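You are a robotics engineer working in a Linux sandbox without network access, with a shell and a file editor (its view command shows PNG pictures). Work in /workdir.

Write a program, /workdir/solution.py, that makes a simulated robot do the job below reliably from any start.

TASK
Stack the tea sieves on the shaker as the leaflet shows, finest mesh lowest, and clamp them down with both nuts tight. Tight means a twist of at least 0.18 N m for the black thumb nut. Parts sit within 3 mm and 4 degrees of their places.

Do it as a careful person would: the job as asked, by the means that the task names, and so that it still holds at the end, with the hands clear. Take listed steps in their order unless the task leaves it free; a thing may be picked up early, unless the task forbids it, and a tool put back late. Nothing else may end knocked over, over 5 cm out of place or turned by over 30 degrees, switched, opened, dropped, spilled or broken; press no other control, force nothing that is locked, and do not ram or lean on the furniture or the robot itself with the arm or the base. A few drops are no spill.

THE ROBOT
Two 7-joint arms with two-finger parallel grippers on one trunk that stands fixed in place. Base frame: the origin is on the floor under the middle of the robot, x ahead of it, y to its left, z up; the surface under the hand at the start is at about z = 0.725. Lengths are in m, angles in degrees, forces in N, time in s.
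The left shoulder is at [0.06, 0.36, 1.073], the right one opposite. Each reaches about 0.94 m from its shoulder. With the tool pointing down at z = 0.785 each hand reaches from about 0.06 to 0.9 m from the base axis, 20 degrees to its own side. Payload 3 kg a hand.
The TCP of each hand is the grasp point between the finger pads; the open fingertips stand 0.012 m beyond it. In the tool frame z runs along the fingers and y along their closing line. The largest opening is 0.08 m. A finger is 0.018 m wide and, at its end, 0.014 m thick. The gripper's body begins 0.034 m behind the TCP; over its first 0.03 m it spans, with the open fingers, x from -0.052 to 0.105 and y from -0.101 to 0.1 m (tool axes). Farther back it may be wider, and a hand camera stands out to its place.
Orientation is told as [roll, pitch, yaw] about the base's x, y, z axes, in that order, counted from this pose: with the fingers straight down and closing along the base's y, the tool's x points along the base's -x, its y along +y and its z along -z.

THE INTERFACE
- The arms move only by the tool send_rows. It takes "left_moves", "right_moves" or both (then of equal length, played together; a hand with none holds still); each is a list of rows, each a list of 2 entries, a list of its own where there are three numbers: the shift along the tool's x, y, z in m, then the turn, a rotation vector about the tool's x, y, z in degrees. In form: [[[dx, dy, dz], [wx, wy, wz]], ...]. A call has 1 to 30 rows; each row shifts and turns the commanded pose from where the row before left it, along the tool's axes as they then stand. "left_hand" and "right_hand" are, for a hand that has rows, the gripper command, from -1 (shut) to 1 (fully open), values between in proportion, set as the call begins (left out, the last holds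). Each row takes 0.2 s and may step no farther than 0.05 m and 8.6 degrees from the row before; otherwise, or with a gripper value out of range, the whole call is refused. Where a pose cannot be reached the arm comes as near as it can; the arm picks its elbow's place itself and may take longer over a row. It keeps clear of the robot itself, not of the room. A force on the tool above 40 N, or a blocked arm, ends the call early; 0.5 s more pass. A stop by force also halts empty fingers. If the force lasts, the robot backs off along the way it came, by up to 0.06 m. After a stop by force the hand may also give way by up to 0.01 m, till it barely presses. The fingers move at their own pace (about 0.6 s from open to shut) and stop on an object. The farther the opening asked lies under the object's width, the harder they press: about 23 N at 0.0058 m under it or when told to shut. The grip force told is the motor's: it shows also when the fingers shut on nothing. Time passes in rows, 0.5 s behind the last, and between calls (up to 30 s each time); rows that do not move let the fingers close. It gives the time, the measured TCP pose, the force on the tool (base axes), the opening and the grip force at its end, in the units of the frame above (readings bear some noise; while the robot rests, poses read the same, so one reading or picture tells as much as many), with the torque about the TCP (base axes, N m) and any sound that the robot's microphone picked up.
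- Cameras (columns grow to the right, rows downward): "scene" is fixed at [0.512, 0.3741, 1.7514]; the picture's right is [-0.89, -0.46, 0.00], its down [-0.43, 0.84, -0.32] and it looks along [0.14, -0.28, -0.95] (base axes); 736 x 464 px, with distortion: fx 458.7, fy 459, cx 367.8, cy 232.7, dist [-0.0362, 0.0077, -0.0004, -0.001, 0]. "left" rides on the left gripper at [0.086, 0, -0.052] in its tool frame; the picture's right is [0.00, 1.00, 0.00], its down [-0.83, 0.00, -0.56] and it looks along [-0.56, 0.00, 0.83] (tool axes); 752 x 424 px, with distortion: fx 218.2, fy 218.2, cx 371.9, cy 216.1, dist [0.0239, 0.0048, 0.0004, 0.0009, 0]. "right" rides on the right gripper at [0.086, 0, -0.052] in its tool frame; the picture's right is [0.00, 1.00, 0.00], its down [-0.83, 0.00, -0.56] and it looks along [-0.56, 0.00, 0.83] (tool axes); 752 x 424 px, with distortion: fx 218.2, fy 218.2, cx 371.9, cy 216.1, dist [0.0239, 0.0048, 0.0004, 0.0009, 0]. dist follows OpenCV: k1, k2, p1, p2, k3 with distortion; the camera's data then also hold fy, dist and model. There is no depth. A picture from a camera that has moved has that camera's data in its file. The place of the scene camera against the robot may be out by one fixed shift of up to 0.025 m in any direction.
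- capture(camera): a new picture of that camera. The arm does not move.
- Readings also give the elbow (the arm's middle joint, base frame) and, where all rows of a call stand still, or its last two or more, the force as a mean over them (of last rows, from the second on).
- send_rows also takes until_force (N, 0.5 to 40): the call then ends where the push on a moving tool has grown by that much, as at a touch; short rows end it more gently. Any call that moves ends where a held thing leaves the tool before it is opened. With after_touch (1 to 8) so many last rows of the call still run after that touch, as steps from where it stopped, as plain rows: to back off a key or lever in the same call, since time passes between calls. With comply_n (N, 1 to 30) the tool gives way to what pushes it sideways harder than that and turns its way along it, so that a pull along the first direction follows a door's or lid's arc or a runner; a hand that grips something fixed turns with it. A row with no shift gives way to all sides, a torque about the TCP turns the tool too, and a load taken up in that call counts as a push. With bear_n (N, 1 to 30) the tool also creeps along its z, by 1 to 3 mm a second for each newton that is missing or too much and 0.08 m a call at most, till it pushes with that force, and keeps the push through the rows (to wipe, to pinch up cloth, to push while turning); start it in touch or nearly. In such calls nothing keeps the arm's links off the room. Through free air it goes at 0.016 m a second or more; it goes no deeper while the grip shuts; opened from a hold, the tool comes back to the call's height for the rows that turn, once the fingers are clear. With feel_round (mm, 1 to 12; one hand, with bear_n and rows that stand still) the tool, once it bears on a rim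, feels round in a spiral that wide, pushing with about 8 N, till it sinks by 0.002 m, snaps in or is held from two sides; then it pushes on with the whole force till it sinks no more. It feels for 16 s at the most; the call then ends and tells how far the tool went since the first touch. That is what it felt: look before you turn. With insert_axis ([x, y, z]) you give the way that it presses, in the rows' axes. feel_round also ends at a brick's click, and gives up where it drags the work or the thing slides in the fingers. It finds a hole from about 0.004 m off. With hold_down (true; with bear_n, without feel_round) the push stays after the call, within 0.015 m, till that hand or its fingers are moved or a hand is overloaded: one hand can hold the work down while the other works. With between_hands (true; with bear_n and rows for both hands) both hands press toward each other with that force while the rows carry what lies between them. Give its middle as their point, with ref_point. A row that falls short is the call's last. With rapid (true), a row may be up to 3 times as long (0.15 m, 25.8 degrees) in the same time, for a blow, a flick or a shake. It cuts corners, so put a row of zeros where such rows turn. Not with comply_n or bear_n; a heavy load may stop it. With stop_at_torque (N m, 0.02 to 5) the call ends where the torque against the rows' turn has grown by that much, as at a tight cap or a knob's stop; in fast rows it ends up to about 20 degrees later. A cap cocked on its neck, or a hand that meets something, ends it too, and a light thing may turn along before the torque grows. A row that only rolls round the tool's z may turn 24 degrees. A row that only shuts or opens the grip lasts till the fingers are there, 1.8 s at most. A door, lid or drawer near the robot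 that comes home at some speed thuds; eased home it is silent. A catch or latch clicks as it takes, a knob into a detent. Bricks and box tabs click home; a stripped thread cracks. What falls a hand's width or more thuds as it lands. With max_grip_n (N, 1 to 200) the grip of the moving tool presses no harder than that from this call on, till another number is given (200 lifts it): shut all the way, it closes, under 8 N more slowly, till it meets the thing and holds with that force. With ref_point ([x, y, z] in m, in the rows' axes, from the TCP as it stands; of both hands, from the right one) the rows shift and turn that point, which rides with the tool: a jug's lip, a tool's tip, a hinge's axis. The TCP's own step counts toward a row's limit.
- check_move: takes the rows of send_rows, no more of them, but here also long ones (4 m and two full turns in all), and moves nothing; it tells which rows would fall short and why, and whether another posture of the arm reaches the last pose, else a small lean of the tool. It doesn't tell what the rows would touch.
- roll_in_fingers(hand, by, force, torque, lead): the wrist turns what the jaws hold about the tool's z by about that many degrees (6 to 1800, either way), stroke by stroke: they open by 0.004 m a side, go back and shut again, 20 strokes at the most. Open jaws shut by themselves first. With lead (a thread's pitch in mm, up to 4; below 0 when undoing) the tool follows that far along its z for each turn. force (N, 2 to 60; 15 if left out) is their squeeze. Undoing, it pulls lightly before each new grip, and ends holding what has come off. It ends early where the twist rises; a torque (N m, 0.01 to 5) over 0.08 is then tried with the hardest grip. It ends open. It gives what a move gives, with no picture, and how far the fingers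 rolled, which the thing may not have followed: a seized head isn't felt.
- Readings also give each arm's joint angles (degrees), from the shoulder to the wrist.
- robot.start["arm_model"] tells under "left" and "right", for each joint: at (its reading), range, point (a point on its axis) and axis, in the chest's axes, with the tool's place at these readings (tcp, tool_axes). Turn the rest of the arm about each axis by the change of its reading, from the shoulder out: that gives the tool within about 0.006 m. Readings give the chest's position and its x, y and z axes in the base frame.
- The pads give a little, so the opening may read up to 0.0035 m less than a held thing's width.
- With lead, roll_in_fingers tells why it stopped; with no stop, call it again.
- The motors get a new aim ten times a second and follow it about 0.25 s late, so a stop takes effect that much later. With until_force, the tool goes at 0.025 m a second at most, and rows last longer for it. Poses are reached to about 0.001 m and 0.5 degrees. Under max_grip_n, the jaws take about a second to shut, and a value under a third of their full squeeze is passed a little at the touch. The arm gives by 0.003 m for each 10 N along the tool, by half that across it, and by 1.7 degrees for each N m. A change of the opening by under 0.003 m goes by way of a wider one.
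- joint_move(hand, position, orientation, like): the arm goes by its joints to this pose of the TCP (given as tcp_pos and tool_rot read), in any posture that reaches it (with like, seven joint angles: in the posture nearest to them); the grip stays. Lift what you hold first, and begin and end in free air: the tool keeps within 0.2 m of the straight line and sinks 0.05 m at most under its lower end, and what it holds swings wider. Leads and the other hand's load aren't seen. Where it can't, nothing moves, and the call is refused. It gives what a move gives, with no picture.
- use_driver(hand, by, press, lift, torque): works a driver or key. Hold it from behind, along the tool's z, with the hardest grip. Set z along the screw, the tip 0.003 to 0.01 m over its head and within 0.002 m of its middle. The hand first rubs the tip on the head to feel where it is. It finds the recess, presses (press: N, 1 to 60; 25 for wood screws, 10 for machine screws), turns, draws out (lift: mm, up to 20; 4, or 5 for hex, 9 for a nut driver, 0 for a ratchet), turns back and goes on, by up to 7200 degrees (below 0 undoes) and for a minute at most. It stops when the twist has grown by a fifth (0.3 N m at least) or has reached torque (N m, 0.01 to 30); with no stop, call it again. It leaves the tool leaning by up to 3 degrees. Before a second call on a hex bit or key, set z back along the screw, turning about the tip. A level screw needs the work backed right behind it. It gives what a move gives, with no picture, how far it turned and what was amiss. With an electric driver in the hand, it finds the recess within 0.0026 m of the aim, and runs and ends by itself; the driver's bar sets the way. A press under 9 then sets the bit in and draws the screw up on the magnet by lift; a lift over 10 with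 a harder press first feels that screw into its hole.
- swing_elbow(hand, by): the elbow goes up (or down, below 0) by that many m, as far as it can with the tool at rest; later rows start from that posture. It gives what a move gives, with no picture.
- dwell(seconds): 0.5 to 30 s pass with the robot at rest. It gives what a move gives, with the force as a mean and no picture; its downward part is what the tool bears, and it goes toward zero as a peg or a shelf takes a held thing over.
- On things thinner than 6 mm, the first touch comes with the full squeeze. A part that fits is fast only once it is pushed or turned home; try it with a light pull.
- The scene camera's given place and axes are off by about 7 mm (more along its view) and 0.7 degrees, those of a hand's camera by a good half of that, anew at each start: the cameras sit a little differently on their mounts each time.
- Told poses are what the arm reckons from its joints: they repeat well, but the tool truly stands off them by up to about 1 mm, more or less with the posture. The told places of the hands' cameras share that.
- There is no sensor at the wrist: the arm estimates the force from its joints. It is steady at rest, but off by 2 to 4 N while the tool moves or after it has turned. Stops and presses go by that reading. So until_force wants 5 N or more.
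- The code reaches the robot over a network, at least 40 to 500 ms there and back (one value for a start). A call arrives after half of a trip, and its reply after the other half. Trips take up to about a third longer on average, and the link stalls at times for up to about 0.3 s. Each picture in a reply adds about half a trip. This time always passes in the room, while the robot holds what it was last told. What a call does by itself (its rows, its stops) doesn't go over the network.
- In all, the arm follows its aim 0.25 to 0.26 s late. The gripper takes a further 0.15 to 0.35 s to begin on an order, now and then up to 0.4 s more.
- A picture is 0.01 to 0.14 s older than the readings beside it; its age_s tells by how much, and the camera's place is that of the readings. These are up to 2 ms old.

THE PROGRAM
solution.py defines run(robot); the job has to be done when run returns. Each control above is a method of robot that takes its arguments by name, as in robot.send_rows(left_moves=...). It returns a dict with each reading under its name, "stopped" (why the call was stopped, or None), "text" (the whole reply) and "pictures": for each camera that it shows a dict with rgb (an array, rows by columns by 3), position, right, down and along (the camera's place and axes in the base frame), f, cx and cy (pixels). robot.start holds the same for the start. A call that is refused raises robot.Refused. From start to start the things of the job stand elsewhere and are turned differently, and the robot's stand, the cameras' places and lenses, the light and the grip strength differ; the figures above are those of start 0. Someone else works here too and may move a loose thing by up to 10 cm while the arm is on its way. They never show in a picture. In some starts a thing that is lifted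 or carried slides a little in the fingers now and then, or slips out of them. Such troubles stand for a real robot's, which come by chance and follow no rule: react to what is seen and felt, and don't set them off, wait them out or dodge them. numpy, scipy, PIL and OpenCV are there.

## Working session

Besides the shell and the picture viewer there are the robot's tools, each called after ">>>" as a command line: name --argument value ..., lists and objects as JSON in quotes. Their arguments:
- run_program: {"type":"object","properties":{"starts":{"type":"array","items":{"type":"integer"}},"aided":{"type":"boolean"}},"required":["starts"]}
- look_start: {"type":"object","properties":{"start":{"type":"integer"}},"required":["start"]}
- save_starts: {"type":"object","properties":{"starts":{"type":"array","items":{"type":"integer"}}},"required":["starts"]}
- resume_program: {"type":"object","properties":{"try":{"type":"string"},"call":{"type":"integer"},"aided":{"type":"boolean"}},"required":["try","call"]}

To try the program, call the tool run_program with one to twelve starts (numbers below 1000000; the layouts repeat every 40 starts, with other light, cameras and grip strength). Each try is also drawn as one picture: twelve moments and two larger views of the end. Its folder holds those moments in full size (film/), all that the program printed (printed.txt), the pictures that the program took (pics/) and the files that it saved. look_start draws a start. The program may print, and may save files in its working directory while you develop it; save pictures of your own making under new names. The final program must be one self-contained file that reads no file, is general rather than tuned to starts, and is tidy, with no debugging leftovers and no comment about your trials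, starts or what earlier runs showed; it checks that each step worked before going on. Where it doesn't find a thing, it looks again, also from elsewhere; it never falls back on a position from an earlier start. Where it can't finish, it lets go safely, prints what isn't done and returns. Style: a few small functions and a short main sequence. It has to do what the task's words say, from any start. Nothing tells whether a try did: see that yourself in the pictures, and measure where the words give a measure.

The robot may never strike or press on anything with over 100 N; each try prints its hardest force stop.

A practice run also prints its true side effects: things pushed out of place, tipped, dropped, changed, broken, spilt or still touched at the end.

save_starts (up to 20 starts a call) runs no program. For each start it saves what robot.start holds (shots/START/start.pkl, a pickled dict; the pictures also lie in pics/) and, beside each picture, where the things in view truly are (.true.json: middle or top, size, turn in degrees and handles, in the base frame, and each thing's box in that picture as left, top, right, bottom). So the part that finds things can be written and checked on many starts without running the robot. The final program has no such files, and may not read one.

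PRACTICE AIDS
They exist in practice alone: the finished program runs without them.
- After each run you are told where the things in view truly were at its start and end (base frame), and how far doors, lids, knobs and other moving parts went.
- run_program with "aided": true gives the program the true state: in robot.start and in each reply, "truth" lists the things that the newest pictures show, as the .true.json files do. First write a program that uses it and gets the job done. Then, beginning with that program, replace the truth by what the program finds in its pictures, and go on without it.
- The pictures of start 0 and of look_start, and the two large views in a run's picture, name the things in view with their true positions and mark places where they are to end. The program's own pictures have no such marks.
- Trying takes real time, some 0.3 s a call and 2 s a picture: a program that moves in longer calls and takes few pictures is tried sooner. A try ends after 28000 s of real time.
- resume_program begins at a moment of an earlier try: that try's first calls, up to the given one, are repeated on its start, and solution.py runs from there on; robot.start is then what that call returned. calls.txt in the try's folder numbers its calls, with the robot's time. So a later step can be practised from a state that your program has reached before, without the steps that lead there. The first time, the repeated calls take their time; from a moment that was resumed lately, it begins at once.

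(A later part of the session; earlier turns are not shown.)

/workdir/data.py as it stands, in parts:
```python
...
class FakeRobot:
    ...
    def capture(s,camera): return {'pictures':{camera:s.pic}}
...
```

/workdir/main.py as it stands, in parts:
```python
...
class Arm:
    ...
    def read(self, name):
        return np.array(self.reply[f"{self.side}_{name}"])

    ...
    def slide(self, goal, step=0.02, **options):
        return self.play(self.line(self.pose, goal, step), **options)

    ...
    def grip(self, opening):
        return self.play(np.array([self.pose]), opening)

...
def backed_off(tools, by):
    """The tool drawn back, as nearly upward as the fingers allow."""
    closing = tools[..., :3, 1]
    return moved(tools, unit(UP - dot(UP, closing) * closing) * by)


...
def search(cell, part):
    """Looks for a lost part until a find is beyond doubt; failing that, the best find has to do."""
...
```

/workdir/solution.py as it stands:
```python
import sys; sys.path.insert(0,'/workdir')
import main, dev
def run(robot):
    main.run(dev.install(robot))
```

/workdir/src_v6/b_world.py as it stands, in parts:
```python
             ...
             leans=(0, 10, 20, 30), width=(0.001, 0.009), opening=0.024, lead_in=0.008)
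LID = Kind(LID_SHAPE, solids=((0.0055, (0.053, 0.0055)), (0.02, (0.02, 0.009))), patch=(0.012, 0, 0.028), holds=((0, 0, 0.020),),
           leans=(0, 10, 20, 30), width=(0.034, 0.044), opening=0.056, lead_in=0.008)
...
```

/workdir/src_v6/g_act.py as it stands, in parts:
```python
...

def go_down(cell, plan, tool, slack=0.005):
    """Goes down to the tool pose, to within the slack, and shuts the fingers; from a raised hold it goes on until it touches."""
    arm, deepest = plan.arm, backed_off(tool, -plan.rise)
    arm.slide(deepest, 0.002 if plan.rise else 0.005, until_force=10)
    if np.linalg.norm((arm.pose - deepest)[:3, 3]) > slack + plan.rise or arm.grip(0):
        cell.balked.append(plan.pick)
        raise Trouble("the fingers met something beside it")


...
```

```bash
cd /workdir; cp main.py solution.py; grep "go_down\|pick \|spot lid\|spot clamp\|calibrate\|STOP" runs/055_start427/log.txt | sed 's/ cpu.*//' | cut -c1-190; echo; for r in runs/053_*; do grep -h "go_down" $r/log.txt | sed 's/ cpu.*//' | awk -v r=$r '{print substr(r,15), $0}' ; done | python3 -c "
import sys,re
rows=[]
for l in sys.stdin:
    m=re.search(r'short \[(.*?)\] op (\S+) F \[(.*?)\]',l)
    s=[float(x) for x in m.group(1).split()]; F=[float(x) for x in m.group(3).split()]
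    rows.append((l[:3],s[2],float(m.group(2)),F[2]))
for r in rows:
    if abs(r[3])>5: print(r)
print(len(rows))
"
```

```text
[23 t37 r41] calibrate 0.78 n5 [ 0.6986 -0.1095] [-0.001   0.0031 -0.005 ] [0.0811 0.3054 0.1219]
[39 t67 r74] calibrate 0.76 n5 [ 0.7006 -0.1096] [-0.0014 -0.0071  0.0118] [0.0048 0.0565 0.0444]
[51 t102 r122] go_down short [ 0.7 -0.6  1.7] op 0.0314 F [-1.5  1.6  0.2] at [-0.2169 -0.1372 -0.0198]
[54 t105 r128] pick right nut r c1.3 t3/35 goal [ 0.527 -0.23   0.732] opening 0.0314 rise 0.0030 depth 0.0141
[79 t174 r209] go_down short [ 1.  -0.6  0.4] op 0.0312 F [-0.4  0.   1.4] at [-0.2149  0.0721 -0.0239]
[82 t178 r217] pick left nut l c0.8 t8/10 goal [0.527 0.01  0.732] opening 0.0312 rise 0.0030 depth 0.0056
[97 t203 r253] spot clamp bar v20 ['lay_ready'] 0.58 err [ 0.8 -0.  -1.3] tilt 0.8/0 moved [ 2.3 -0.3 -0.8]
[100 t209 r262] spot clamp bar v21 ['lay_ready', 'pick'] 0.67 err [ 0.8  0.3 -1.1] tilt 0.5/0 moved [0.1 0.3 0.2]
[103 t216 r273] go_down short [-0.1  0.4  0.7] op 0.0279 F [ 0.3 -0.6  2.7] at [-0.1349  0.0001 -0.0213]
[106 t219 r279] spot clamp bar v22 ['pick', 'check_load'] 0.63 err [ 1.3 -0.2 -1.5] tilt 0.3/0 moved [ 0.2 -0.3 -0.4]
[106 t219 r279] pick clamp bar r c1.4 t0/0 goal [0.587 0.05  0.732] opening 0.0279 rise 0.0065 depth 0.0041
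[110 t224 r287] spot clamp bar v23 ['put', 'check_load'] 0.70 err [ 1.2  0.6 -1.6] tilt 0.3/0 moved [-0.   0.6 -0. ]
[117 t234 r302] spot clamp bar v24 ['lay_ready', 'put'] 0.69 err [ 1.   0.5 -1.3] tilt 0.5/0 moved [-0.2 -0.4 -0.1]
[124 t247 r316] go_down short [-0.6 -0.5 -0. ] op 0.0043 F [ 2.2 -1.   1.4] at [-0.1582 -0.2715 -0.0079]
[127 t249 r323] pick pan r c-0.0 t2/0 goal [ 0.701 -0.11   0.768] opening 0.0043 rise 0.0000 depth 0.0165
[146 t277 r361] go_down short [ 0.8 -0.4  0. ] op 0.0035 F [ 0.9 -0.3  0.1] at [-0.0238 -0.2853 -0.0072]
[149 t280 r368] pick blue sieve r c-0.1 t1/0 goal [ 0.701 -0.11   0.798] opening 0.0035 rise 0.0000 depth 0.0175
[168 t314 r413] go_down short [ 1.1 -0.2 -0.4] op 0.0041 F [ 0.2  0.7 -1.7] at [ 0.0055  0.2252 -0.0071]
[171 t316 r420] pick green sieve l c0.1 t2/0 goal [ 0.701 -0.11   0.828] opening 0.0041 rise 0.0000 depth 0.0167
[192 t348 r470] go_down short [-1.  -0.6 -0.1] op 0.0045 F [-2.   2.1  0.6] at [ 0.009   0.3677 -0.0066]
[195 t351 r476] pick yellow sieve l c0.1 t7/0 goal [ 0.699 -0.109  0.858] opening 0.0043 rise 0.0000 depth 0.0170
[213 t384 r522] go_down short [0.4 0.  0.3] op 0.0048 F [-0.1 -0.6  0. ] at [-0.0256 -0.1629 -0.0073]
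[216 t386 r528] pick red sieve r c-0.0 t1/0 goal [ 0.699 -0.109  0.888] opening 0.0048 rise 0.0000 depth 0.0172
[233 t412 r563] spot lid v45 ['pick'] 0.75 err [ 0.8  0.4 -0.7] tilt 0.2/0 moved [ 2.   0.5 -1. ]
[236 t417 r571] go_down short [ 0.2 -0.7  1.7] op 0.0395 F [1.9 0.5 1.5] at [-0.1082 -0.1748 -0.0104]
[239 t420 r577] spot lid v46 ['pick', 'check_load'] 0.56 err [ 0.9  0.6 -1.3] tilt 0.5/0 moved [ 0.4 -0.3 -0.2]
[239 t420 r577] pick lid r c-0.1 t0/0 goal [ 0.701 -0.11   0.918] opening 0.0395 rise 0.0000 depth 0.0148
[243 t426 r586] spot lid v47 ['put', 'check_load'] 0.63 err [ 0.  -0.  -1.1] tilt 0.4/1 moved [-0.1  0.2  0.2]
[250 t435 r602] spot lid v48 ['put'] 0.71 err [ 1.  -0.1 -0.6] tilt 0.1/0 moved [ 0.1 -0.2 -0.4]
[254 t442 r609] spot clamp bar v49 ['pick'] 0.69 err [ 1.   0.7 -1. ] tilt 0.6/0 moved [0.  0.3 0.2]
[257 t447 r617] go_down short [0.5 0.3 0.5] op 0.0279 F [0.8 1.  2.7] at [-0.1136  0.1609 -0.0214]
[260 t450 r623] spot clamp bar v50 ['pick', 'check_load'] 0.69 err [ 1.4  0.6 -1.2] tilt 0.4/0 moved [ 0.6 -0.1 -0.1]
[260 t450 r623] pick clamp bar r c0.7 t0/0 goal [ 0.701 -0.11   0.947] opening 0.0279 rise 0.0000 depth 0.0037
[264 t456 r634] spot clamp bar v51 ['put', 'check_load'] 0.62 err [ 0.3 -0.2 -1. ] tilt 0.5/0 moved [ 0.3 -0.   0.4]
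[271 t466 r648] spot clamp bar v52 ['put'] 0.59 err [ 0.9  0.3 -1.2] tilt 0.1/0 moved [-0.2  0.4 -0.6]
[279 t479 r661] go_down short [0.4 0.8 0.8] op 0.0302 F [0.8 1.2 0.9] at [-0.1713  0.1216 -0.0186]
[282 t482 r666] pick left nut r c0.0 t1/0 goal [ 0.701 -0.034  0.964] opening 0.0302 rise 0.0000 depth 0.0057
[352 t621 r916] go_down short [0.5 0.8 0.1] op 0.0302 F [-0.5 -0.5 -0.4] at [-0.1755 -0.1197 -0.0199]
[355 t624 r921] pick right nut r c-0.1 t1/0 goal [ 0.701 -0.186  0.964] opening 0.0302 rise 0.0000 depth 0.0043

('365', -0.1, 0.0389, 5.1)
('380', -0.3, 0.0275, 5.3)
121
```

```bash
cd /workdir; cat > solution.py <<'EOF'
def show(tag, r):
    print(tag, r.get("stopped"), {k[6:]: r[k] for k in ("right_tcp_pos", "right_tool_rot", "right_ft_force", "right_ft_torque", "right_opening", "right_gripper_force")})
    print("   ", [l for l in r.get("text", "").split("\n") if not l.startswith(("left_", "right_", "chest"))])
def run(robot):
    show("start", robot.start)
    zero = [[[0, 0, 0], [0, 0, 0]]]
    show("grip", robot.send_rows(right_moves=zero, right_hand=-1))
    show("dwell", robot.dwell(seconds=1))
    robot.capture(camera="right")
    show("open", robot.send_rows(right_moves=zero, right_hand=0.4))
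    show("up1.5", robot.send_rows(right_moves=[[[0, 0, -0.0015], [0, 0, 0]]]))
    show("grip", robot.send_rows(right_moves=zero, right_hand=-1))
EOF
```

```text
(no output)
```

>>> resume_program --try "054_start427" --call 233 --aided true

```text
start 427: the program ran to its end; ended at 399 s after 6 calls; force stops 1, the hardest at 40 N; side effects: sieve lid is still touched; picture: runs/056_start427/film.png
truly, at the start (base frame, m): sieve pan middle [0.575, -0.42, 0.752], turned -90.0 degrees; blue sieve middle [0.72, -0.42, 0.752], turned -90.0 degrees; green sieve middle [0.751, 0.141, 0.752], turned 104.0 degrees; yellow sieve middle [0.743, 0.297, 0.748], turned -45.0 degrees; red sieve middle [0.72, -0.29, 0.752], turned -90.0 degrees; sieve lid middle [0.592, -0.284, 0.747], turned -3.0 degrees; clamp bar middle [0.565, -0.11, 0.738], turned -90.0 degrees; black thumb nut middle [0.492, -0.247, 0.737], turned 61.0 degrees; black thumb nut middle [0.487, -0.038, 0.734], turned 64.0 degrees; sieve set board middle [0.65, -0.11, 0.729], turned -90.0 degrees; shaker base middle [0.7, -0.11, 0.854], turned -90.0 degrees
truly, at the end (base frame, m): sieve pan middle [0.701, -0.109, 0.788], turned -49.0 degrees; blue sieve middle [0.7, -0.11, 0.818], turned -69.0 degrees; green sieve middle [0.701, -0.109, 0.848], turned 85.0 degrees; yellow sieve middle [0.7, -0.11, 0.878], turned -85.0 degrees; red sieve middle [0.7, -0.111, 0.908], turned -80.0 degrees; sieve lid middle [0.592, -0.284, 0.748], turned -3.0 degrees; clamp bar middle [0.585, 0.05, 0.738], turned -90.0 degrees; black thumb nut middle [0.525, -0.231, 0.741], turned -149.0 degrees; black thumb nut middle [0.526, 0.009, 0.741], turned 64.0 degrees; sieve set board middle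 [0.65, -0.11, 0.729], turned -90.0 degrees; shaker base middle [0.7, -0.11, 0.854], turned -90.0 degrees; folded teal t-shirt middle [0.691, -0.664, 0.734], turned -91.0 degrees; folded teal t-shirt middle [0.674, -0.669, 0.754], turned -89.0 degrees
start None {'tcp_pos': [0.5922, -0.2844, 0.7573], 'tool_rot': [0.0, -0.4, 39.8], 'ft_force': [1.6, -0.9, 3.2], 'ft_torque': [-0.09, 0.29, 0.06], 'opening': 0.0556, 'gripper_force': 0.1}
    ['t: 390.6', "right joints allow a turn about the tool's z of: [190.0, -220.0]"]
grip stopped in row 1 (right hand): the force on the tool passed its limit at 40 N (the readings are from after the stop); the commanded pose is now the measured one {'tcp_pos': [0.5922, -0.2844, 0.7573], 'tool_rot': [0.0, -0.1, 39.8], 'ft_force': [1.5, -0.1, 1.0], 'ft_torque': [-0.16, 0.15, -0.09], 'opening': 0.0454, 'gripper_force': 0.1}
    ['t: 392.0', "right joints allow a turn about the tool's z of: [190.0, -220.0]", 'stops so far: 1, the hardest at 40 N', 'stopped in row 1 (right hand): the force on the tool passed its limit at 40 N (the readings are from after the stop); the commanded pose is now the measured one']
dwell None {'tcp_pos': [0.5921, -0.2844, 0.7573], 'tool_rot': [0.0, -0.2, 39.8], 'ft_force': [0.8, 0.1, 0.1], 'ft_torque': [-0.14, 0.03, -0.05], 'opening': 0.0455, 'gripper_force': 0.2}
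    ['t: 393.8', 'stops so far: 1, the hardest at 40 N']
open None {'tcp_pos': [0.5921, -0.2844, 0.7573], 'tool_rot': [0.0, -0.2, 39.8], 'ft_force': [0.9, 0.1, 0.2], 'ft_torque': [-0.1, 0.0, -0.05], 'opening': 0.0566, 'gripper_force': 0.0}
    ['t: 395.7', "right joints allow a turn about the tool's z of: [190.0, -220.0]", 'stops so far: 1, the hardest at 40 N']
up1.5 None {'tcp_pos': [0.592, -0.2842, 0.7582], 'tool_rot': [0.0, -0.2, 39.8], 'ft_force': [1.2, -0.1, 0.8], 'ft_torque': [-0.2, -0.02, -0.1], 'opening': 0.0566, 'gripper_force': 0.1}
    ['t: 396.8', "right joints allow a turn about the tool's z of: [190.0, -220.0]", 'stops so far: 1, the hardest at 40 N']
grip None {'tcp_pos': [0.592, -0.2844, 0.7582], 'tool_rot': [0.0, -0.2, 39.8], 'ft_force': [0.3, -0.3, 0.6], 'ft_torque': [-0.08, 0.02, -0.16], 'opening': 0.0395, 'gripper_force': 27.4}
    ['t: 398.7', "right joints allow a turn about the tool's z of: [190.0, -220.0]", 'stops so far: 1, the hardest at 40 N']
```

```bash
cd /workdir; cp main.py solution.py; python3 - <<'EOF'
import glob,re
for what in ('lid','clamp bar','nut'):
    out=[]
    for f in sorted(glob.glob('runs/04[38]_*/log.txt')+glob.glob('runs/053_*/log.txt')):
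        L=open(f).read().split('\n'); last=None
        for l in L:
            m=re.search(r'go_down short \[(.*?)\] op (\S+) F \[(.*?)\] at \[(.*?)\]',l)
            if m: last=m
            if re.search(r'\] pick (left |right )?%s '%what,l) and last:
                z=float(last.group(4).split()[2]); t=re.search(r' t(\d+)/',l).group(1)
                out.append((round(z*1e3,1),int(t)))
                last=None
    print(what,sorted(out)[:45])
EOF
grep -H "passed its limit" runs/0[45]*/log.txt | cut -c1-200 | head -20; grep -H "met something" runs/04[38]*/log.txt runs/053*/log.txt | cut -c1-260 | head
```

```text
lid [(-11.6, 1), (-11.5, 0), (-11.5, 0), (-11.4, 0), (-11.4, 1), (-11.3, 0), (-11.3, 1), (-11.2, 0), (-11.2, 0), (-11.2, 0), (-11.2, 0), (-11.1, 0), (-11.1, 0), (-10.8, 0), (-10.8, 0), (-10.7, 0), (-10.7, 0), (-10.7, 0), (-10.5, 0), (-10.1, 10), (-10.0, 10), (-10.0, 10), (-9.9, 10), (-9.9, 10)]
clamp bar [(-29.5, 1), (-28.8, 0), (-28.8, 1), (-28.7, 0), (-24.4, 7), (-23.0, 0), (-22.9, 2), (-22.7, 0), (-22.7, 0), (-22.5, 0), (-22.3, 0), (-22.3, 1), (-22.2, 0), (-22.2, 0), (-22.2, 1), (-22.1, 0), (-22.1, 0), (-22.0, 0), (-22.0, 13), (-21.9, 0), (-21.9, 0), (-21.8, 0), (-21.6, 0), (-21.5, 0), (-21.5, 0), (-21.4, 0), (-21.4, 0), (-21.4, 0), (-21.4, 1), (-21.4, 1), (-21.0, 11), (-20.4, 11), (-20.3, 21), (-19.9, 19), (-19.8, 20), (-19.7, 20), (-19.1, 20)]
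nut [(-27.4, 9), (-26.6, 2), (-26.5, 8), (-26.3, 1), (-26.2, 1), (-25.9, 19), (-25.5, 9), (-25.5, 9), (-25.4, 11), (-25.3, 1), (-25.2, 20), (-24.5, 19), (-24.4, 11), (-24.2, 10), (-24.2, 25), (-23.7, 3), (-23.6, 3), (-22.1, 19), (-21.8, 16), (-20.0, 2), (-19.6, 2), (-19.4, 1), (-19.4, 12), (-19.1, 2), (-18.9, 1), (-18.9, 1), (-18.9, 4), (-18.8, 2), (-18.7, 3), (-18.6, 2), (-18.6, 2), (-18.5, 10), (-18.4, 1), (-18.4, 7), (-18.3, 1), (-18.2, 1), (-18.2, 1), (-18.2, 1), (-18.2, 2), (-18.2, 2), (-18.1, 1), (-18.1, 5), (-18.1, 10), (-18.1, 15), (-18.0, 1)]
runs/043_start206/log.txt:[62 t113 r169]   STOP send_rows stopped in row 1 (left hand): the force on the tool passed its limit at 40 N (the readings are from after the 
runs/043_start206/log.txt:[75 t135 r198]   STOP send_rows stopped in row 1 (right hand): the force on the tool passed its limit at 40 N (the readings are from after the
runs/045_start286/log.txt:[63 t118 r149]   STOP send_rows stopped in row 7 (left hand): the force on the tool passed its limit at 40 N (the readings are from after the 
runs/046_start244/log.txt:[63 t115 r160]   STOP send_rows stopped in row 1 (right hand): the force on the tool passed its limit at 40 N (the readings are from after the
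runs/046_start246/log.txt:[77 t138 r187]   STOP send_rows stopped in row 9 (left hand): the force on the tool passed its limit at 40 N (the readings are from after the 
runs/046_start254/log.txt:[84 t178 r216]   STOP send_rows stopped in row 1 (left hand): the force on the tool passed its limit at 40 N (the readings are from after the 
runs/048_start337/log.txt:[83 t154 r281]   STOP send_rows stopped in row 1 (left hand): the force on the tool passed its limit at 40 N (the readings are from after the 
runs/043_start206/log.txt:[261 t393 r595] !! the fingers met something on the way down | left off [ 0.8  0.5 10.7] rot [-0.1 -0.   0.1] F [0.1 0.3 1.7] op 0.0384 room 0.130 stopped in row 5 (left hand): the force on the tool changed  [ 35.9  48.8  26.5  99.5 -
runs/048_start320/log.txt:[464 t936 r1844] !! the fingers met something beside it | left off [ 0.7  0.6 27.6] rot [ 0.1 -0.4  0.1] F [ 0.7 -0.4  2. ] op 0.0558 room 0.019 stopped in row 8 (left hand): the force on the tool changed  [ 18.1  50.7   7.6  58.9  -1
runs/048_start320/log.txt:[469 t945 r1862] !! the fingers met something beside it | left off [-0.6 -3.  24.5] rot [0.1 0.3 0.1] F [-2.   1.7  2.1] op 0.0558 room 0.018 stopped in row 9 (left hand): the force on the tool changed  [  20.7   52.3    9.3   56.5  -
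runs/048_start320/log.txt:[474 t956 r1880] !! the fingers met something beside it | left off [-0.6 -1.9 24.7] rot [ 0.2  0.3 -0.1] F [-1.6  0.4  1.4] op 0.0558 room 0.018 stopped in row 9 (left hand): the force on the tool changed  [ 34.6  52.6 -15.7  57.6  -6
runs/048_start337/log.txt:[83 t154 r281] !! the fingers met something beside it | left off [0.  0.1 0. ] rot [ 0.1  0.  -0. ] F [ 0.5 -0.4  1. ] op 0.0346 room 0.075 stopped in row 1 (left hand): the force on the tool passed i [ 37.2  33.7  13.4 129.9 -23.3  1
```

```bash
cd /workdir; cat > solution.py <<'EOF'
def show(tag, r):
    print(tag, "STOP" if r.get("stopped") else "ok", r["right_tcp_pos"], r["right_ft_force"], r["right_opening"])
    return r
def run(robot):
    zero = [[[0, 0, 0], [0, 0, 0]]]
    r = robot.start
    for z in (0.7598, 0.7588, 0.7580, 0.7573, 0.7566, 0.7558):
        r = robot.send_rows(right_moves=[[[0, 0, -0.004], [0, 0, 0]]])
        r = robot.send_rows(right_moves=[[[0, 0, r["right_tcp_pos"][2] - z + 0.0003], [0, 0, 0]]] + zero)
        r = show("close", robot.send_rows(right_moves=zero, right_hand=-1))
        r = robot.send_rows(right_moves=zero, right_hand=0.4)
    r = robot.send_rows(right_moves=[[[0, 0, -0.004], [0, 0, 0]]])
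    for i in range(8):
        r = show("probe", robot.send_rows(right_moves=[[[0, 0, 0.001], [0, 0, 0]]] + zero * 2))
        if r["right_ft_force"][2] > 8: break
    robot.send_rows(right_moves=[[[0, 0, -0.03], [0, 0, 0]]])
EOF
```

```text
(no output)
```

>>> resume_program --try "054_start427" --call 233

```text
start 427: the program ran to its end; ended at 436 s after 34 calls; force stops 1, the hardest at 40 N; side effects: none; picture: runs/057_start427/film.png
truly, at the start (base frame, m): sieve pan middle [0.575, -0.42, 0.752], turned -90.0 degrees; blue sieve middle [0.72, -0.42, 0.752], turned -90.0 degrees; green sieve middle [0.751, 0.141, 0.752], turned 104.0 degrees; yellow sieve middle [0.743, 0.297, 0.748], turned -45.0 degrees; red sieve middle [0.72, -0.29, 0.752], turned -90.0 degrees; sieve lid middle [0.592, -0.284, 0.747], turned -3.0 degrees; clamp bar middle [0.565, -0.11, 0.738], turned -90.0 degrees; black thumb nut middle [0.492, -0.247, 0.737], turned 61.0 degrees; black thumb nut middle [0.487, -0.038, 0.734], turned 64.0 degrees; sieve set board middle [0.65, -0.11, 0.729], turned -90.0 degrees; shaker base middle [0.7, -0.11, 0.854], turned -90.0 degrees
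truly, at the end (base frame, m): sieve pan middle [0.701, -0.109, 0.788], turned -49.0 degrees; blue sieve middle [0.7, -0.11, 0.818], turned -69.0 degrees; green sieve middle [0.701, -0.109, 0.848], turned 85.0 degrees; yellow sieve middle [0.701, -0.11, 0.878], turned -85.0 degrees; red sieve middle [0.7, -0.111, 0.908], turned -80.0 degrees; sieve lid middle [0.592, -0.284, 0.747], turned -3.0 degrees; clamp bar middle [0.585, 0.05, 0.738], turned -90.0 degrees; black thumb nut middle [0.525, -0.231, 0.741], turned -149.0 degrees; black thumb nut middle [0.526, 0.009, 0.741], turned 64.0 degrees; sieve set board middle [0.65, -0.11, 0.729], turned -90.0 degrees; shaker base middle [0.7, -0.11, 0.854], turned -90.0 degrees; folded teal t-shirt middle [0.691, -0.664, 0.734], turned -91.0 degrees; folded teal t-shirt middle [0.674, -0.669, 0.754], turned -89.0 degrees
close ok [0.5921, -0.2843, 0.7601] [1.8, -1.7, -1.1] 0.0395
close ok [0.592, -0.284, 0.7586] [1.5, -0.7, -0.8] 0.0395
close ok [0.592, -0.2841, 0.7577] [1.0, 0.0, 0.0] 0.0395
close ok [0.5919, -0.284, 0.7575] [0.9, -0.9, 2.4] 0.0398
close ok [0.5918, -0.284, 0.7571] [0.3, 0.1, -0.3] 0.0398
close STOP [0.5917, -0.2842, 0.7574] [0.4, -0.5, 0.9] 0.0435
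probe ok [0.592, -0.2842, 0.7602] [0.9, -0.1, -0.2] 0.0556
probe ok [0.592, -0.2843, 0.7595] [0.1, 0.1, -0.5] 0.0556
probe ok [0.592, -0.2844, 0.7583] [0.8, 0.9, -0.3] 0.0556
probe ok [0.5921, -0.2843, 0.7575] [1.2, 0.1, 0.0] 0.0556
probe ok [0.5922, -0.2843, 0.7573] [1.3, 0.4, 2.0] 0.0554
probe ok [0.5922, -0.2843, 0.7572] [0.1, -0.2, 5.4] 0.0556
probe ok [0.5922, -0.2843, 0.7572] [-0.8, -0.6, 7.9] 0.0556
probe ok [0.5922, -0.2843, 0.7572] [-1.6, -0.8, 10.3] 0.0556
```

```bash
cd /workdir; python3 - <<'EOF'
p='src/g_act.py'; s=open(p).read()
old='''def go_down(cell, plan, tool, slack=0.005):'''
new='''def shuts(arm):
    """Shuts the fingers, from a little higher if their tips catch on what is under them; returns whether that went unhindered."""
    if not arm.grip(0):
        return True
    arm.slide(backed_off(arm.pose, 0.0015))
    return not arm.grip(0)


def go_down(cell, plan, tool, slack=0.005):'''
assert s.count(old)==1; s=s.replace(old,new)
old2='> slack + plan.rise or arm.grip(0):'; assert s.count(old2)==1
s=s.replace(old2,'> slack + plan.rise or not shuts(arm):')
open(p,'w').write(s)
p='src/b_world.py'; s=open(p).read()
old='holds=((0, 0, 0.020),),'; assert s.count(old)==1
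open(p,'w').write(s.replace(old,'holds=((0, 0, 0.0215),),'))
EOF
./build.sh && cp main.py solution.py && diff final_054.py solution.py
```

```text
125c125
< LID = Kind(LID_SHAPE, solids=((0.0055, (0.053, 0.0055)), (0.02, (0.02, 0.009))), patch=(0.012, 0, 0.028), holds=((0, 0, 0.020),),
---
> LID = Kind(LID_SHAPE, solids=((0.0055, (0.053, 0.0055)), (0.02, (0.02, 0.009))), patch=(0.012, 0, 0.028), holds=((0, 0, 0.0215),),
1124a1125,1132
> def shuts(arm):
>     """Shuts the fingers, from a little higher if their tips catch on what is under them; returns whether that went unhindered."""
>     if not arm.grip(0):
>         return True
>     arm.slide(backed_off(arm.pose, 0.0015))
>     return not arm.grip(0)
> 
> 
1129c1137
<     if np.linalg.norm((arm.pose - deepest)[:3, 3]) > slack + plan.rise or arm.grip(0):
---
>     if np.linalg.norm((arm.pose - deepest)[:3, 3]) > slack + plan.rise or not shuts(arm):
```

>>> run_program --starts '[467,441,443,445,448,451,453,462,464,470,475,479]' --aided false

```text
start 467: the program ran to its end; ended at 974 s after 571 calls; force stops 0; side effects: none; picture: runs/058_start467/film.png
truly, at the start (base frame, m): sieve pan middle [0.575, -0.42, 0.752], turned -90.0 degrees; blue sieve middle [0.72, -0.42, 0.752], turned -90.0 degrees; green sieve middle [0.751, 0.141, 0.752], turned 104.0 degrees; yellow sieve middle [0.743, 0.297, 0.748], turned -45.0 degrees; red sieve middle [0.72, -0.29, 0.752], turned -90.0 degrees; sieve lid middle [0.592, -0.284, 0.747], turned -3.0 degrees; clamp bar middle [0.565, -0.11, 0.738], turned -90.0 degrees; black thumb nut middle [0.492, -0.247, 0.737], turned 61.0 degrees; black thumb nut middle [0.487, -0.038, 0.734], turned 64.0 degrees; folded teal t-shirt middle [0.674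, -0.669, 0.754], turned -89.0 degrees; folded teal t-shirt middle [0.691, -0.664, 0.734], turned -91.0 degrees; sieve leaflet middle [0.964, 0.018, 0.858], turned -87.0 degrees; sieve set board middle [0.65, -0.11, 0.729], turned -90.0 degrees; shaker base middle [0.7, -0.11, 0.854], turned -90.0 degrees
truly, at the end (base frame, m): sieve pan middle [0.701, -0.11, 0.788], turned -37.0 degrees; blue sieve middle [0.7, -0.109, 0.818], turned -61.0 degrees; green sieve middle [0.7, -0.109, 0.848], turned 84.0 degrees; yellow sieve middle [0.7, -0.11, 0.878], turned -90.0 degrees; red sieve middle [0.701, -0.11, 0.908], turned -81.0 degrees; sieve lid middle [0.701, -0.11, 0.933], turned 7.0 degrees; clamp bar middle [0.7, -0.111, 0.953], turned -90.0 degrees; black thumb nut middle [0.7, -0.186, 0.965], turned -76.0 degrees; black thumb nut middle [0.7, -0.034, 0.966], turned 154.0 degrees
right nut: the hand did not get there
pan: it slipped out of the fingers
Done: the sieves are stacked and both nuts are tight.

start 441: the program ran to its end; ended at 916 s after 611 calls; force stops 0; side effects: none; picture: runs/058_start441/film.png
truly, at the start (base frame, m): sieve pan middle [0.475, -0.37, 0.752], turned -90.0 degrees; blue sieve middle [0.62, -0.37, 0.752], turned -90.0 degrees; green sieve middle [0.72, 0.242, 0.75], turned -90.0 degrees; yellow sieve middle [0.4, 0.27, 0.75], turned 133.0 degrees; red sieve middle [0.62, -0.24, 0.752], turned -90.0 degrees; sieve lid middle [0.475, -0.235, 0.747], turned -90.0 degrees; clamp bar middle [0.395, -0.033, 0.737], turned 81.0 degrees; black thumb nut middle [0.712, 0.13, 0.734], turned -82.0 degrees; black thumb nut middle [0.575, 0.388, 0.733], turned -3.0 degrees; shaker base middle [0.6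, -0.06, 0.854], turned -90.0 degrees; sieve set board middle [0.55, -0.06, 0.729], turned -90.0 degrees; sieve leaflet middle [0.889, -0.063, 0.858], turned -99.0 degrees
truly, at the end (base frame, m): sieve pan middle [0.6, -0.059, 0.788], turned 18.0 degrees; blue sieve middle [0.6, -0.059, 0.818], turned -68.0 degrees; green sieve middle [0.599, -0.059, 0.848], turned -119.0 degrees; yellow sieve middle [0.599, -0.06, 0.878], turned 91.0 degrees; red sieve middle [0.599, -0.06, 0.908], turned -66.0 degrees; sieve lid middle [0.599, -0.06, 0.933], turned -83.0 degrees; clamp bar middle [0.6, -0.061, 0.953], turned 89.0 degrees; black thumb nut middle [0.598, -0.136, 0.965], turned -48.0 degrees; black thumb nut middle [0.601, 0.016, 0.966], turned -48.0 degrees
red sieve: it slipped out of the fingers
red sieve: it is not where it was
lid: it slipped out of the fingers
Done: the sieves are stacked and both nuts are tight.

start 443: the program ran to its end; ended at 811 s after 542 calls; force stops 0; side effects: none; picture: runs/058_start443/film.png
truly, at the start (base frame, m): sieve pan middle [0.491, -0.214, 0.752], turned -11.0 degrees; blue sieve middle [0.67, -0.22, 0.752], turned -90.0 degrees; green sieve middle [0.668, 0.475, 0.75], turned 88.0 degrees; yellow sieve middle [0.49, 0.421, 0.752], turned -32.0 degrees; red sieve middle [0.67, -0.09, 0.752], turned -90.0 degrees; sieve lid middle [0.496, -0.08, 0.747], turned 0.0 degrees; clamp bar middle [0.515, 0.09, 0.738], turned -90.0 degrees; black thumb nut middle [0.439, 0.101, 0.736], turned -61.0 degrees; black thumb nut middle [0.46, 0.253, 0.741], turned -91.0 degrees; shaker base middle [0.65, 0.09, 0.854], turned -90.0 degrees; sieve set board middle [0.6, 0.09, 0.729], turned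 -90.0 degrees; folded teal t-shirt middle [0.624, -0.469, 0.754], turned -89.0 degrees; folded teal t-shirt middle [0.641, -0.464, 0.734], turned -91.0 degrees
truly, at the end (base frame, m): sieve pan middle [0.648, 0.09, 0.788], turned 8.0 degrees; blue sieve middle [0.649, 0.089, 0.818], turned -68.0 degrees; green sieve middle [0.649, 0.089, 0.848], turned 41.0 degrees; yellow sieve middle [0.649, 0.09, 0.878], turned -92.0 degrees; red sieve middle [0.649, 0.09, 0.908], turned -80.0 degrees; sieve lid middle [0.649, 0.09, 0.933], turned 19.0 degrees; clamp bar middle [0.649, 0.09, 0.953], turned -91.0 degrees; black thumb nut middle [0.647, 0.014, 0.965], turned -10.0 degrees; black thumb nut middle [0.65, 0.166, 0.966], turned -93.0 degrees
Done: the sieves are stacked and both nuts are tight.

start 445: the program ran to its end; ended at 770 s after 537 calls; force stops 2, the hardest at 40 N; side effects: none; picture: runs/058_start445/film.png
truly, at the start (base frame, m): sieve pan middle [0.423, -0.071, 0.752], turned 1.0 degrees; blue sieve middle [0.62, -0.07, 0.752], turned -90.0 degrees; green sieve middle [0.674, 0.613, 0.749], turned -169.0 degrees; yellow sieve middle [0.526, 0.596, 0.752], turned -14.0 degrees; red sieve middle [0.62, 0.06, 0.752], turned -90.0 degrees; sieve lid middle [0.475, 0.065, 0.747], turned -90.0 degrees; clamp bar middle [0.421, 0.258, 0.738], turned 71.0 degrees; black thumb nut middle [0.628, 0.455, 0.741], turned -101.0 degrees; black thumb nut middle [0.707, 0.277, 0.737], turned 102.0 degrees; sieve set board middle [0.55, 0.24, 0.729], turned -90.0 degrees; shaker base middle [0.6, 0.24, 0.854], turned -90.0 degrees
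truly, at the end (base frame, m): sieve pan middle [0.6, 0.24, 0.788], turned 30.0 degrees; blue sieve middle [0.6, 0.24, 0.818], turned -69.0 degrees; green sieve middle [0.6, 0.24, 0.848], turned 152.0 degrees; yellow sieve middle [0.6, 0.24, 0.878], turned -65.0 degrees; red sieve middle [0.6, 0.239, 0.908], turned -100.0 degrees; sieve lid middle [0.6, 0.24, 0.933], turned -60.0 degrees; clamp bar middle [0.6, 0.239, 0.953], turned -91.0 degrees; black thumb nut middle [0.6, 0.316, 0.966], turned -91.0 degrees; black thumb nut middle [0.599, 0.164, 0.965], turned 124.0 degrees
Done: the sieves are stacked and both nuts are tight.

start 448: the program ran to its end; ended at 850 s after 500 calls; force stops 0; side effects: none; picture: runs/058_start448/film.png
truly, at the start (base frame, m): sieve pan middle [0.589, -0.364, 0.752], turned 92.0 degrees; blue sieve middle [0.77, -0.37, 0.752], turned -90.0 degrees; green sieve middle [0.86, 0.28, 0.749], turned -82.0 degrees; yellow sieve middle [0.659, 0.226, 0.752], turned 16.0 degrees; red sieve middle [0.748, -0.237, 0.752], turned -2.0 degrees; sieve lid middle [0.625, -0.235, 0.747], turned -90.0 degrees; clamp bar middle [0.569, 0.002, 0.738], turned -120.0 degrees; black thumb nut middle [0.54, -0.14, 0.734], turned -79.0 degrees; black thumb nut middle [0.808, 0.117, 0.741], turned 152.0 degrees; shaker base middle [0.75, -0.06, 0.854], turned -90.0 degrees; sieve set board middle [0.7, -0.06, 0.729], turned -90.0 degrees
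truly, at the end (base frame, m): sieve pan middle [0.75, -0.06, 0.788], turned 121.0 degrees; blue sieve middle [0.751, -0.06, 0.818], turned -61.0 degrees; green sieve middle [0.75, -0.06, 0.848], turned -70.0 degrees; yellow sieve middle [0.75, -0.06, 0.878], turned -3.0 degrees; red sieve middle [0.75, -0.06, 0.908], turned 8.0 degrees; sieve lid middle [0.751, -0.06, 0.933], turned -80.0 degrees; clamp bar middle [0.75, -0.061, 0.953], turned -91.0 degrees; black thumb nut middle [0.75, -0.136, 0.965], turned 6.0 degrees; black thumb nut middle [0.75, 0.016, 0.966], turned 142.0 degrees
Done: the sieves are stacked and both nuts are tight.

start 451: the program ran to its end; ended at 808 s after 519 calls; force stops 0; side effects: none; picture: runs/058_start451/film.png
truly, at the start (base frame, m): sieve pan middle [0.59, -0.319, 0.752], turned -7.0 degrees; blue sieve middle [0.72, -0.32, 0.752], turned -90.0 degrees; green sieve middle [0.808, 0.329, 0.749], turned 52.0 degrees; yellow sieve middle [0.541, 0.306, 0.752], turned -171.0 degrees; red sieve middle [0.72, -0.19, 0.752], turned -90.0 degrees; sieve lid middle [0.532, -0.177, 0.747], turned -179.0 degrees; clamp bar middle [0.519, -0.004, 0.738], turned -102.0 degrees; black thumb nut middle [0.49, 0.14, 0.734], turned -95.0 degrees; black thumb nut middle [0.611, 0.14, 0.741], turned 141.0 degrees; shaker base middle [0.7, -0.01, 0.854], turned -90.0 degrees; sieve set board middle [0.65, -0.01, 0.729], turned -90.0 degrees
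truly, at the end (base frame, m): sieve pan middle [0.7, -0.01, 0.788], turned 23.0 degrees; blue sieve middle [0.7, -0.01, 0.818], turned -62.0 degrees; green sieve middle [0.7, -0.009, 0.848], turned 20.0 degrees; yellow sieve middle [0.7, -0.01, 0.878], turned 156.0 degrees; red sieve middle [0.699, -0.01, 0.908], turned -81.0 degrees; sieve lid middle [0.699, -0.01, 0.933], turned -180.0 degrees; clamp bar middle [0.7, -0.01, 0.953], turned -91.0 degrees; black thumb nut middle [0.698, -0.086, 0.965], turned -37.0 degrees; black thumb nut middle [0.701, 0.066, 0.966], turned 131.0 degrees
Done: the sieves are stacked and both nuts are tight.

start 453: the program ran to its end; ended at 757 s after 500 calls; force stops 0; side effects: none; picture: runs/058_start453/film.png
truly, at the start (base frame, m): sieve pan middle [0.575, -0.32, 0.752], turned -90.0 degrees; blue sieve middle [0.72, -0.32, 0.752], turned -90.0 degrees; green sieve middle [0.757, 0.281, 0.752], turned 15.0 degrees; yellow sieve middle [0.542, 0.283, 0.752], turned -169.0 degrees; red sieve middle [0.72, -0.19, 0.752], turned -90.0 degrees; sieve lid middle [0.575, -0.185, 0.747], turned -90.0 degrees; clamp bar middle [0.563, 0.021, 0.738], turned -111.0 degrees; black thumb nut middle [0.731, 0.176, 0.741], turned 43.0 degrees; black thumb nut middle [0.501, 0.158, 0.741], turned 5.0 degrees; shaker base middle [0.7, -0.01, 0.854], turned -90.0 degrees; sieve set board middle [0.65, -0.01, 0.729], turned -90.0 degrees; sieve leaflet middle [0.971, -0.103, 0.858], turned -99.0 degrees; folded teal t-shirt middle [0.674, -0.569, 0.754], turned -89.0 degrees
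truly, at the end (base frame, m): sieve pan middle [0.7, -0.01, 0.788], turned -59.0 degrees; blue sieve middle [0.7, -0.01, 0.818], turned -67.0 degrees; green sieve middle [0.701, -0.011, 0.848], turned -2.0 degrees; yellow sieve middle [0.701, -0.01, 0.878], turned 160.0 degrees; red sieve middle [0.702, -0.01, 0.908], turned -79.0 degrees; sieve lid middle [0.7, -0.01, 0.933], turned -80.0 degrees; clamp bar middle [0.7, -0.01, 0.953], turned -91.0 degrees; black thumb nut middle [0.7, 0.066, 0.966], turned 64.0 degrees; black thumb nut middle [0.699, -0.086, 0.965], turned 99.0 degrees
Done: the sieves are stacked and both nuts are tight.

start 462: the program ran to its end; ended at 888 s after 525 calls; force stops 0; side effects: none; picture: runs/058_start462/film.png
truly, at the start (base frame, m): sieve pan middle [0.525, -0.32, 0.752], turned -90.0 degrees; blue sieve middle [0.67, -0.32, 0.752], turned -90.0 degrees; green sieve middle [0.684, 0.398, 0.748], turned -74.0 degrees; yellow sieve middle [0.547, 0.382, 0.749], turned -94.0 degrees; red sieve middle [0.67, -0.19, 0.752], turned -90.0 degrees; sieve lid middle [0.525, -0.185, 0.747], turned -90.0 degrees; clamp bar middle [0.543, 0.023, 0.738], turned -93.0 degrees; black thumb nut middle [0.435, -0.09, 0.734], turned -85.0 degrees; black thumb nut middle [0.479, 0.127, 0.741], turned -19.0 degrees; shaker base middle [0.65, -0.01, 0.854], turned -90.0 degrees; sieve set board middle [0.6, -0.01, 0.729], turned -90.0 degrees; sieve leaflet middle [0.888, -0.095, 0.858], turned -95.0 degrees
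truly, at the end (base frame, m): sieve pan middle [0.651, -0.009, 0.788], turned -32.0 degrees; blue sieve middle [0.651, -0.01, 0.818], turned -69.0 degrees; green sieve middle [0.65, -0.01, 0.848], turned -114.0 degrees; yellow sieve middle [0.651, -0.01, 0.878], turned -145.0 degrees; red sieve middle [0.651, -0.01, 0.908], turned -81.0 degrees; sieve lid middle [0.651, -0.01, 0.933], turned -80.0 degrees; clamp bar middle [0.651, -0.009, 0.953], turned -91.0 degrees; black thumb nut middle [0.649, -0.085, 0.965], turned 29.0 degrees; black thumb nut middle [0.65, 0.067, 0.966], turned 18.0 degrees
Done: the sieves are stacked and both nuts are tight.

start 464: the program ran to its end; ended at 963 s after 526 calls; force stops 0; side effects: none; picture: runs/058_start464/film.png
truly, at the start (base frame, m): sieve pan middle [0.625, -0.27, 0.752], turned -90.0 degrees; blue sieve middle [0.803, -0.267, 0.752], turned -176.0 degrees; green sieve middle [0.8, 0.442, 0.749], turned 22.0 degrees; yellow sieve middle [0.575, 0.434, 0.749], turned 159.0 degrees; red sieve middle [0.77, -0.14, 0.752], turned -90.0 degrees; sieve lid middle [0.625, -0.135, 0.747], turned -90.0 degrees; clamp bar middle [0.693, 0.259, 0.738], turned 161.0 degrees; black thumb nut middle [0.929, 0.316, 0.733], turned 122.0 degrees; black thumb nut middle [0.561, 0.048, 0.741], turned 67.0 degrees; sieve set board middle [0.7, 0.04, 0.729], turned -90.0 degrees; shaker base middle [0.75, 0.04, 0.854], turned -90.0 degrees
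truly, at the end (base frame, m): sieve pan middle [0.75, 0.04, 0.788], turned -58.0 degrees; blue sieve middle [0.75, 0.04, 0.818], turned -164.0 degrees; green sieve middle [0.751, 0.04, 0.848], turned -19.0 degrees; yellow sieve middle [0.75, 0.04, 0.878], turned 112.0 degrees; red sieve middle [0.75, 0.04, 0.908], turned -80.0 degrees; sieve lid middle [0.75, 0.04, 0.933], turned -66.0 degrees; clamp bar middle [0.751, 0.04, 0.953], turned 90.0 degrees; black thumb nut middle [0.75, 0.116, 0.966], turned 163.0 degrees; black thumb nut middle [0.75, -0.036, 0.965], turned 142.0 degrees
Done: the sieves are stacked and both nuts are tight.

start 470: the program ran to its end; ended at 944 s after 539 calls; force stops 0; side effects: none; picture: runs/058_start470/film.png
truly, at the start (base frame, m): sieve pan middle [0.425, -0.12, 0.752], turned -90.0 degrees; blue sieve middle [0.57, -0.12, 0.752], turned -90.0 degrees; green sieve middle [0.597, 0.535, 0.752], turned -69.0 degrees; yellow sieve middle [0.356, 0.482, 0.752], turned -42.0 degrees; red sieve middle [0.57, 0.01, 0.752], turned -90.0 degrees; sieve lid middle [0.353, 0.012, 0.747], turned -10.0 degrees; clamp bar middle [0.415, 0.19, 0.738], turned -90.0 degrees; black thumb nut middle [0.525, 0.376, 0.741], turned -3.0 degrees; black thumb nut middle [0.66, 0.146, 0.734], turned 57.0 degrees; shaker base middle [0.55, 0.19, 0.854], turned -90.0 degrees; sieve set board middle [0.5, 0.19, 0.729], turned -90.0 degrees; folded teal t-shirt middle [0.524, -0.369, 0.754], turned -89.0 degrees; folded teal t-shirt middle [0.541, -0.364, 0.734], turned -91.0 degrees
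truly, at the end (base frame, m): sieve pan middle [0.55, 0.191, 0.788], turned -60.0 degrees; blue sieve middle [0.55, 0.191, 0.818], turned -69.0 degrees; green sieve middle [0.55, 0.19, 0.848], turned -108.0 degrees; yellow sieve middle [0.549, 0.191, 0.878], turned -83.0 degrees; red sieve middle [0.549, 0.191, 0.908], turned -98.0 degrees; sieve lid middle [0.549, 0.19, 0.933], turned 19.0 degrees; clamp bar middle [0.55, 0.189, 0.953], turned -90.0 degrees; black thumb nut middle [0.55, 0.266, 0.966], turned -13.0 degrees; black thumb nut middle [0.549, 0.114, 0.965], turned -6.0 degrees
Done: the sieves are stacked and both nuts are tight.

start 475: the program ran to its end; ended at 951 s after 550 calls; force stops 0; side effects: none; picture: runs/058_start475/film.png
truly, at the start (base frame, m): sieve pan middle [0.525, -0.37, 0.752], turned -90.0 degrees; blue sieve middle [0.67, -0.37, 0.752], turned -90.0 degrees; green sieve middle [0.737, 0.231, 0.752], turned -84.0 degrees; yellow sieve middle [0.503, 0.322, 0.75], turned -174.0 degrees; red sieve middle [0.67, -0.24, 0.752], turned -90.0 degrees; sieve lid middle [0.525, -0.235, 0.747], turned -90.0 degrees; clamp bar middle [0.515, -0.06, 0.738], turned -90.0 degrees; black thumb nut middle [0.452, -0.079, 0.741], turned -71.0 degrees; black thumb nut middle [0.563, 0.103, 0.741], turned -13.0 degrees; shaker base middle [0.65, -0.06, 0.854], turned -90.0 degrees; sieve set board middle [0.6, -0.06, 0.729], turned -90.0 degrees; sieve leaflet middle [0.915, 0.036, 0.858], turned -88.0 degrees
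truly, at the end (base frame, m): sieve pan middle [0.65, -0.06, 0.788], turned -60.0 degrees; blue sieve middle [0.649, -0.06, 0.818], turned -69.0 degrees; green sieve middle [0.65, -0.059, 0.848], turned -114.0 degrees; yellow sieve middle [0.649, -0.06, 0.878], turned 135.0 degrees; red sieve middle [0.649, -0.06, 0.908], turned -80.0 degrees; sieve lid middle [0.65, -0.061, 0.933], turned -80.0 degrees; clamp bar middle [0.651, -0.061, 0.953], turned -90.0 degrees; black thumb nut middle [0.65, -0.136, 0.965], turned 7.0 degrees; black thumb nut middle [0.65, 0.016, 0.966], turned 38.0 degrees
Done: the sieves are stacked and both nuts are tight.

start 479: the program ran to its end; ended at 880 s after 549 calls; force stops 0; side effects: none; picture: runs/058_start479/film.png
truly, at the start (base frame, m): sieve pan middle [0.625, -0.32, 0.752], turned -90.0 degrees; blue sieve middle [0.77, -0.32, 0.752], turned -90.0 degrees; green sieve middle [0.837, 0.361, 0.749], turned 107.0 degrees; yellow sieve middle [0.613, 0.363, 0.751], turned -124.0 degrees; red sieve middle [0.77, -0.19, 0.752], turned -90.0 degrees; sieve lid middle [0.564, -0.145, 0.747], turned -105.0 degrees; clamp bar middle [0.622, 0.076, 0.738], turned 97.0 degrees; black thumb nut middle [0.555, 0.185, 0.741], turned -7.0 degrees; black thumb nut middle [0.711, 0.201, 0.741], turned 131.0 degrees; sieve set board middle [0.7, -0.01, 0.729], turned -90.0 degrees; shaker base middle [0.75, -0.01, 0.854], turned -90.0 degrees
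truly, at the end (base frame, m): sieve pan middle [0.751, -0.01, 0.788], turned -63.0 degrees; blue sieve middle [0.751, -0.01, 0.818], turned -69.0 degrees; green sieve middle [0.751, -0.01, 0.848], turned 65.0 degrees; yellow sieve middle [0.751, -0.01, 0.878], turned -174.0 degrees; red sieve middle [0.751, -0.011, 0.908], turned -67.0 degrees; sieve lid middle [0.751, -0.011, 0.933], turned 158.0 degrees; clamp bar middle [0.75, -0.01, 0.953], turned 89.0 degrees; black thumb nut middle [0.749, -0.085, 0.965], turned 64.0 degrees; black thumb nut middle [0.751, 0.067, 0.966], turned 120.0 degrees
red sieve: it is not where it was
lid: it slipped out of the fingers
Done: the sieves are stacked and both nuts are tight.
```

```bash
cd /workdir; cmp solution.py runs/058_start443/solution.py && echo "solution.py is the one that was run"; ls runs/058_start443/film; python3 - <<'EOF'
import cv2, numpy as np
a=[cv2.imread(f'runs/058_start{n}/film.png')[600:] for n in (443,445,441)]
cv2.imwrite('v/ends.png', np.vstack(a))
EOF
grep -n -i "start \|trial\|debug\|truth\|open(" solution.py | grep "#\|truth\|open(" | head; python3 -m pyflakes solution.py 2>/dev/null | head
```

```text
solution.py is the one that was run
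00_0s.png
01_37s.png
02_60s.png
03_108s.png
04_155s.png
05_194s.png
06_274s.png
07_338s.png
08_468s.png
09_642s.png
10_712s.png
11_811s.png
```

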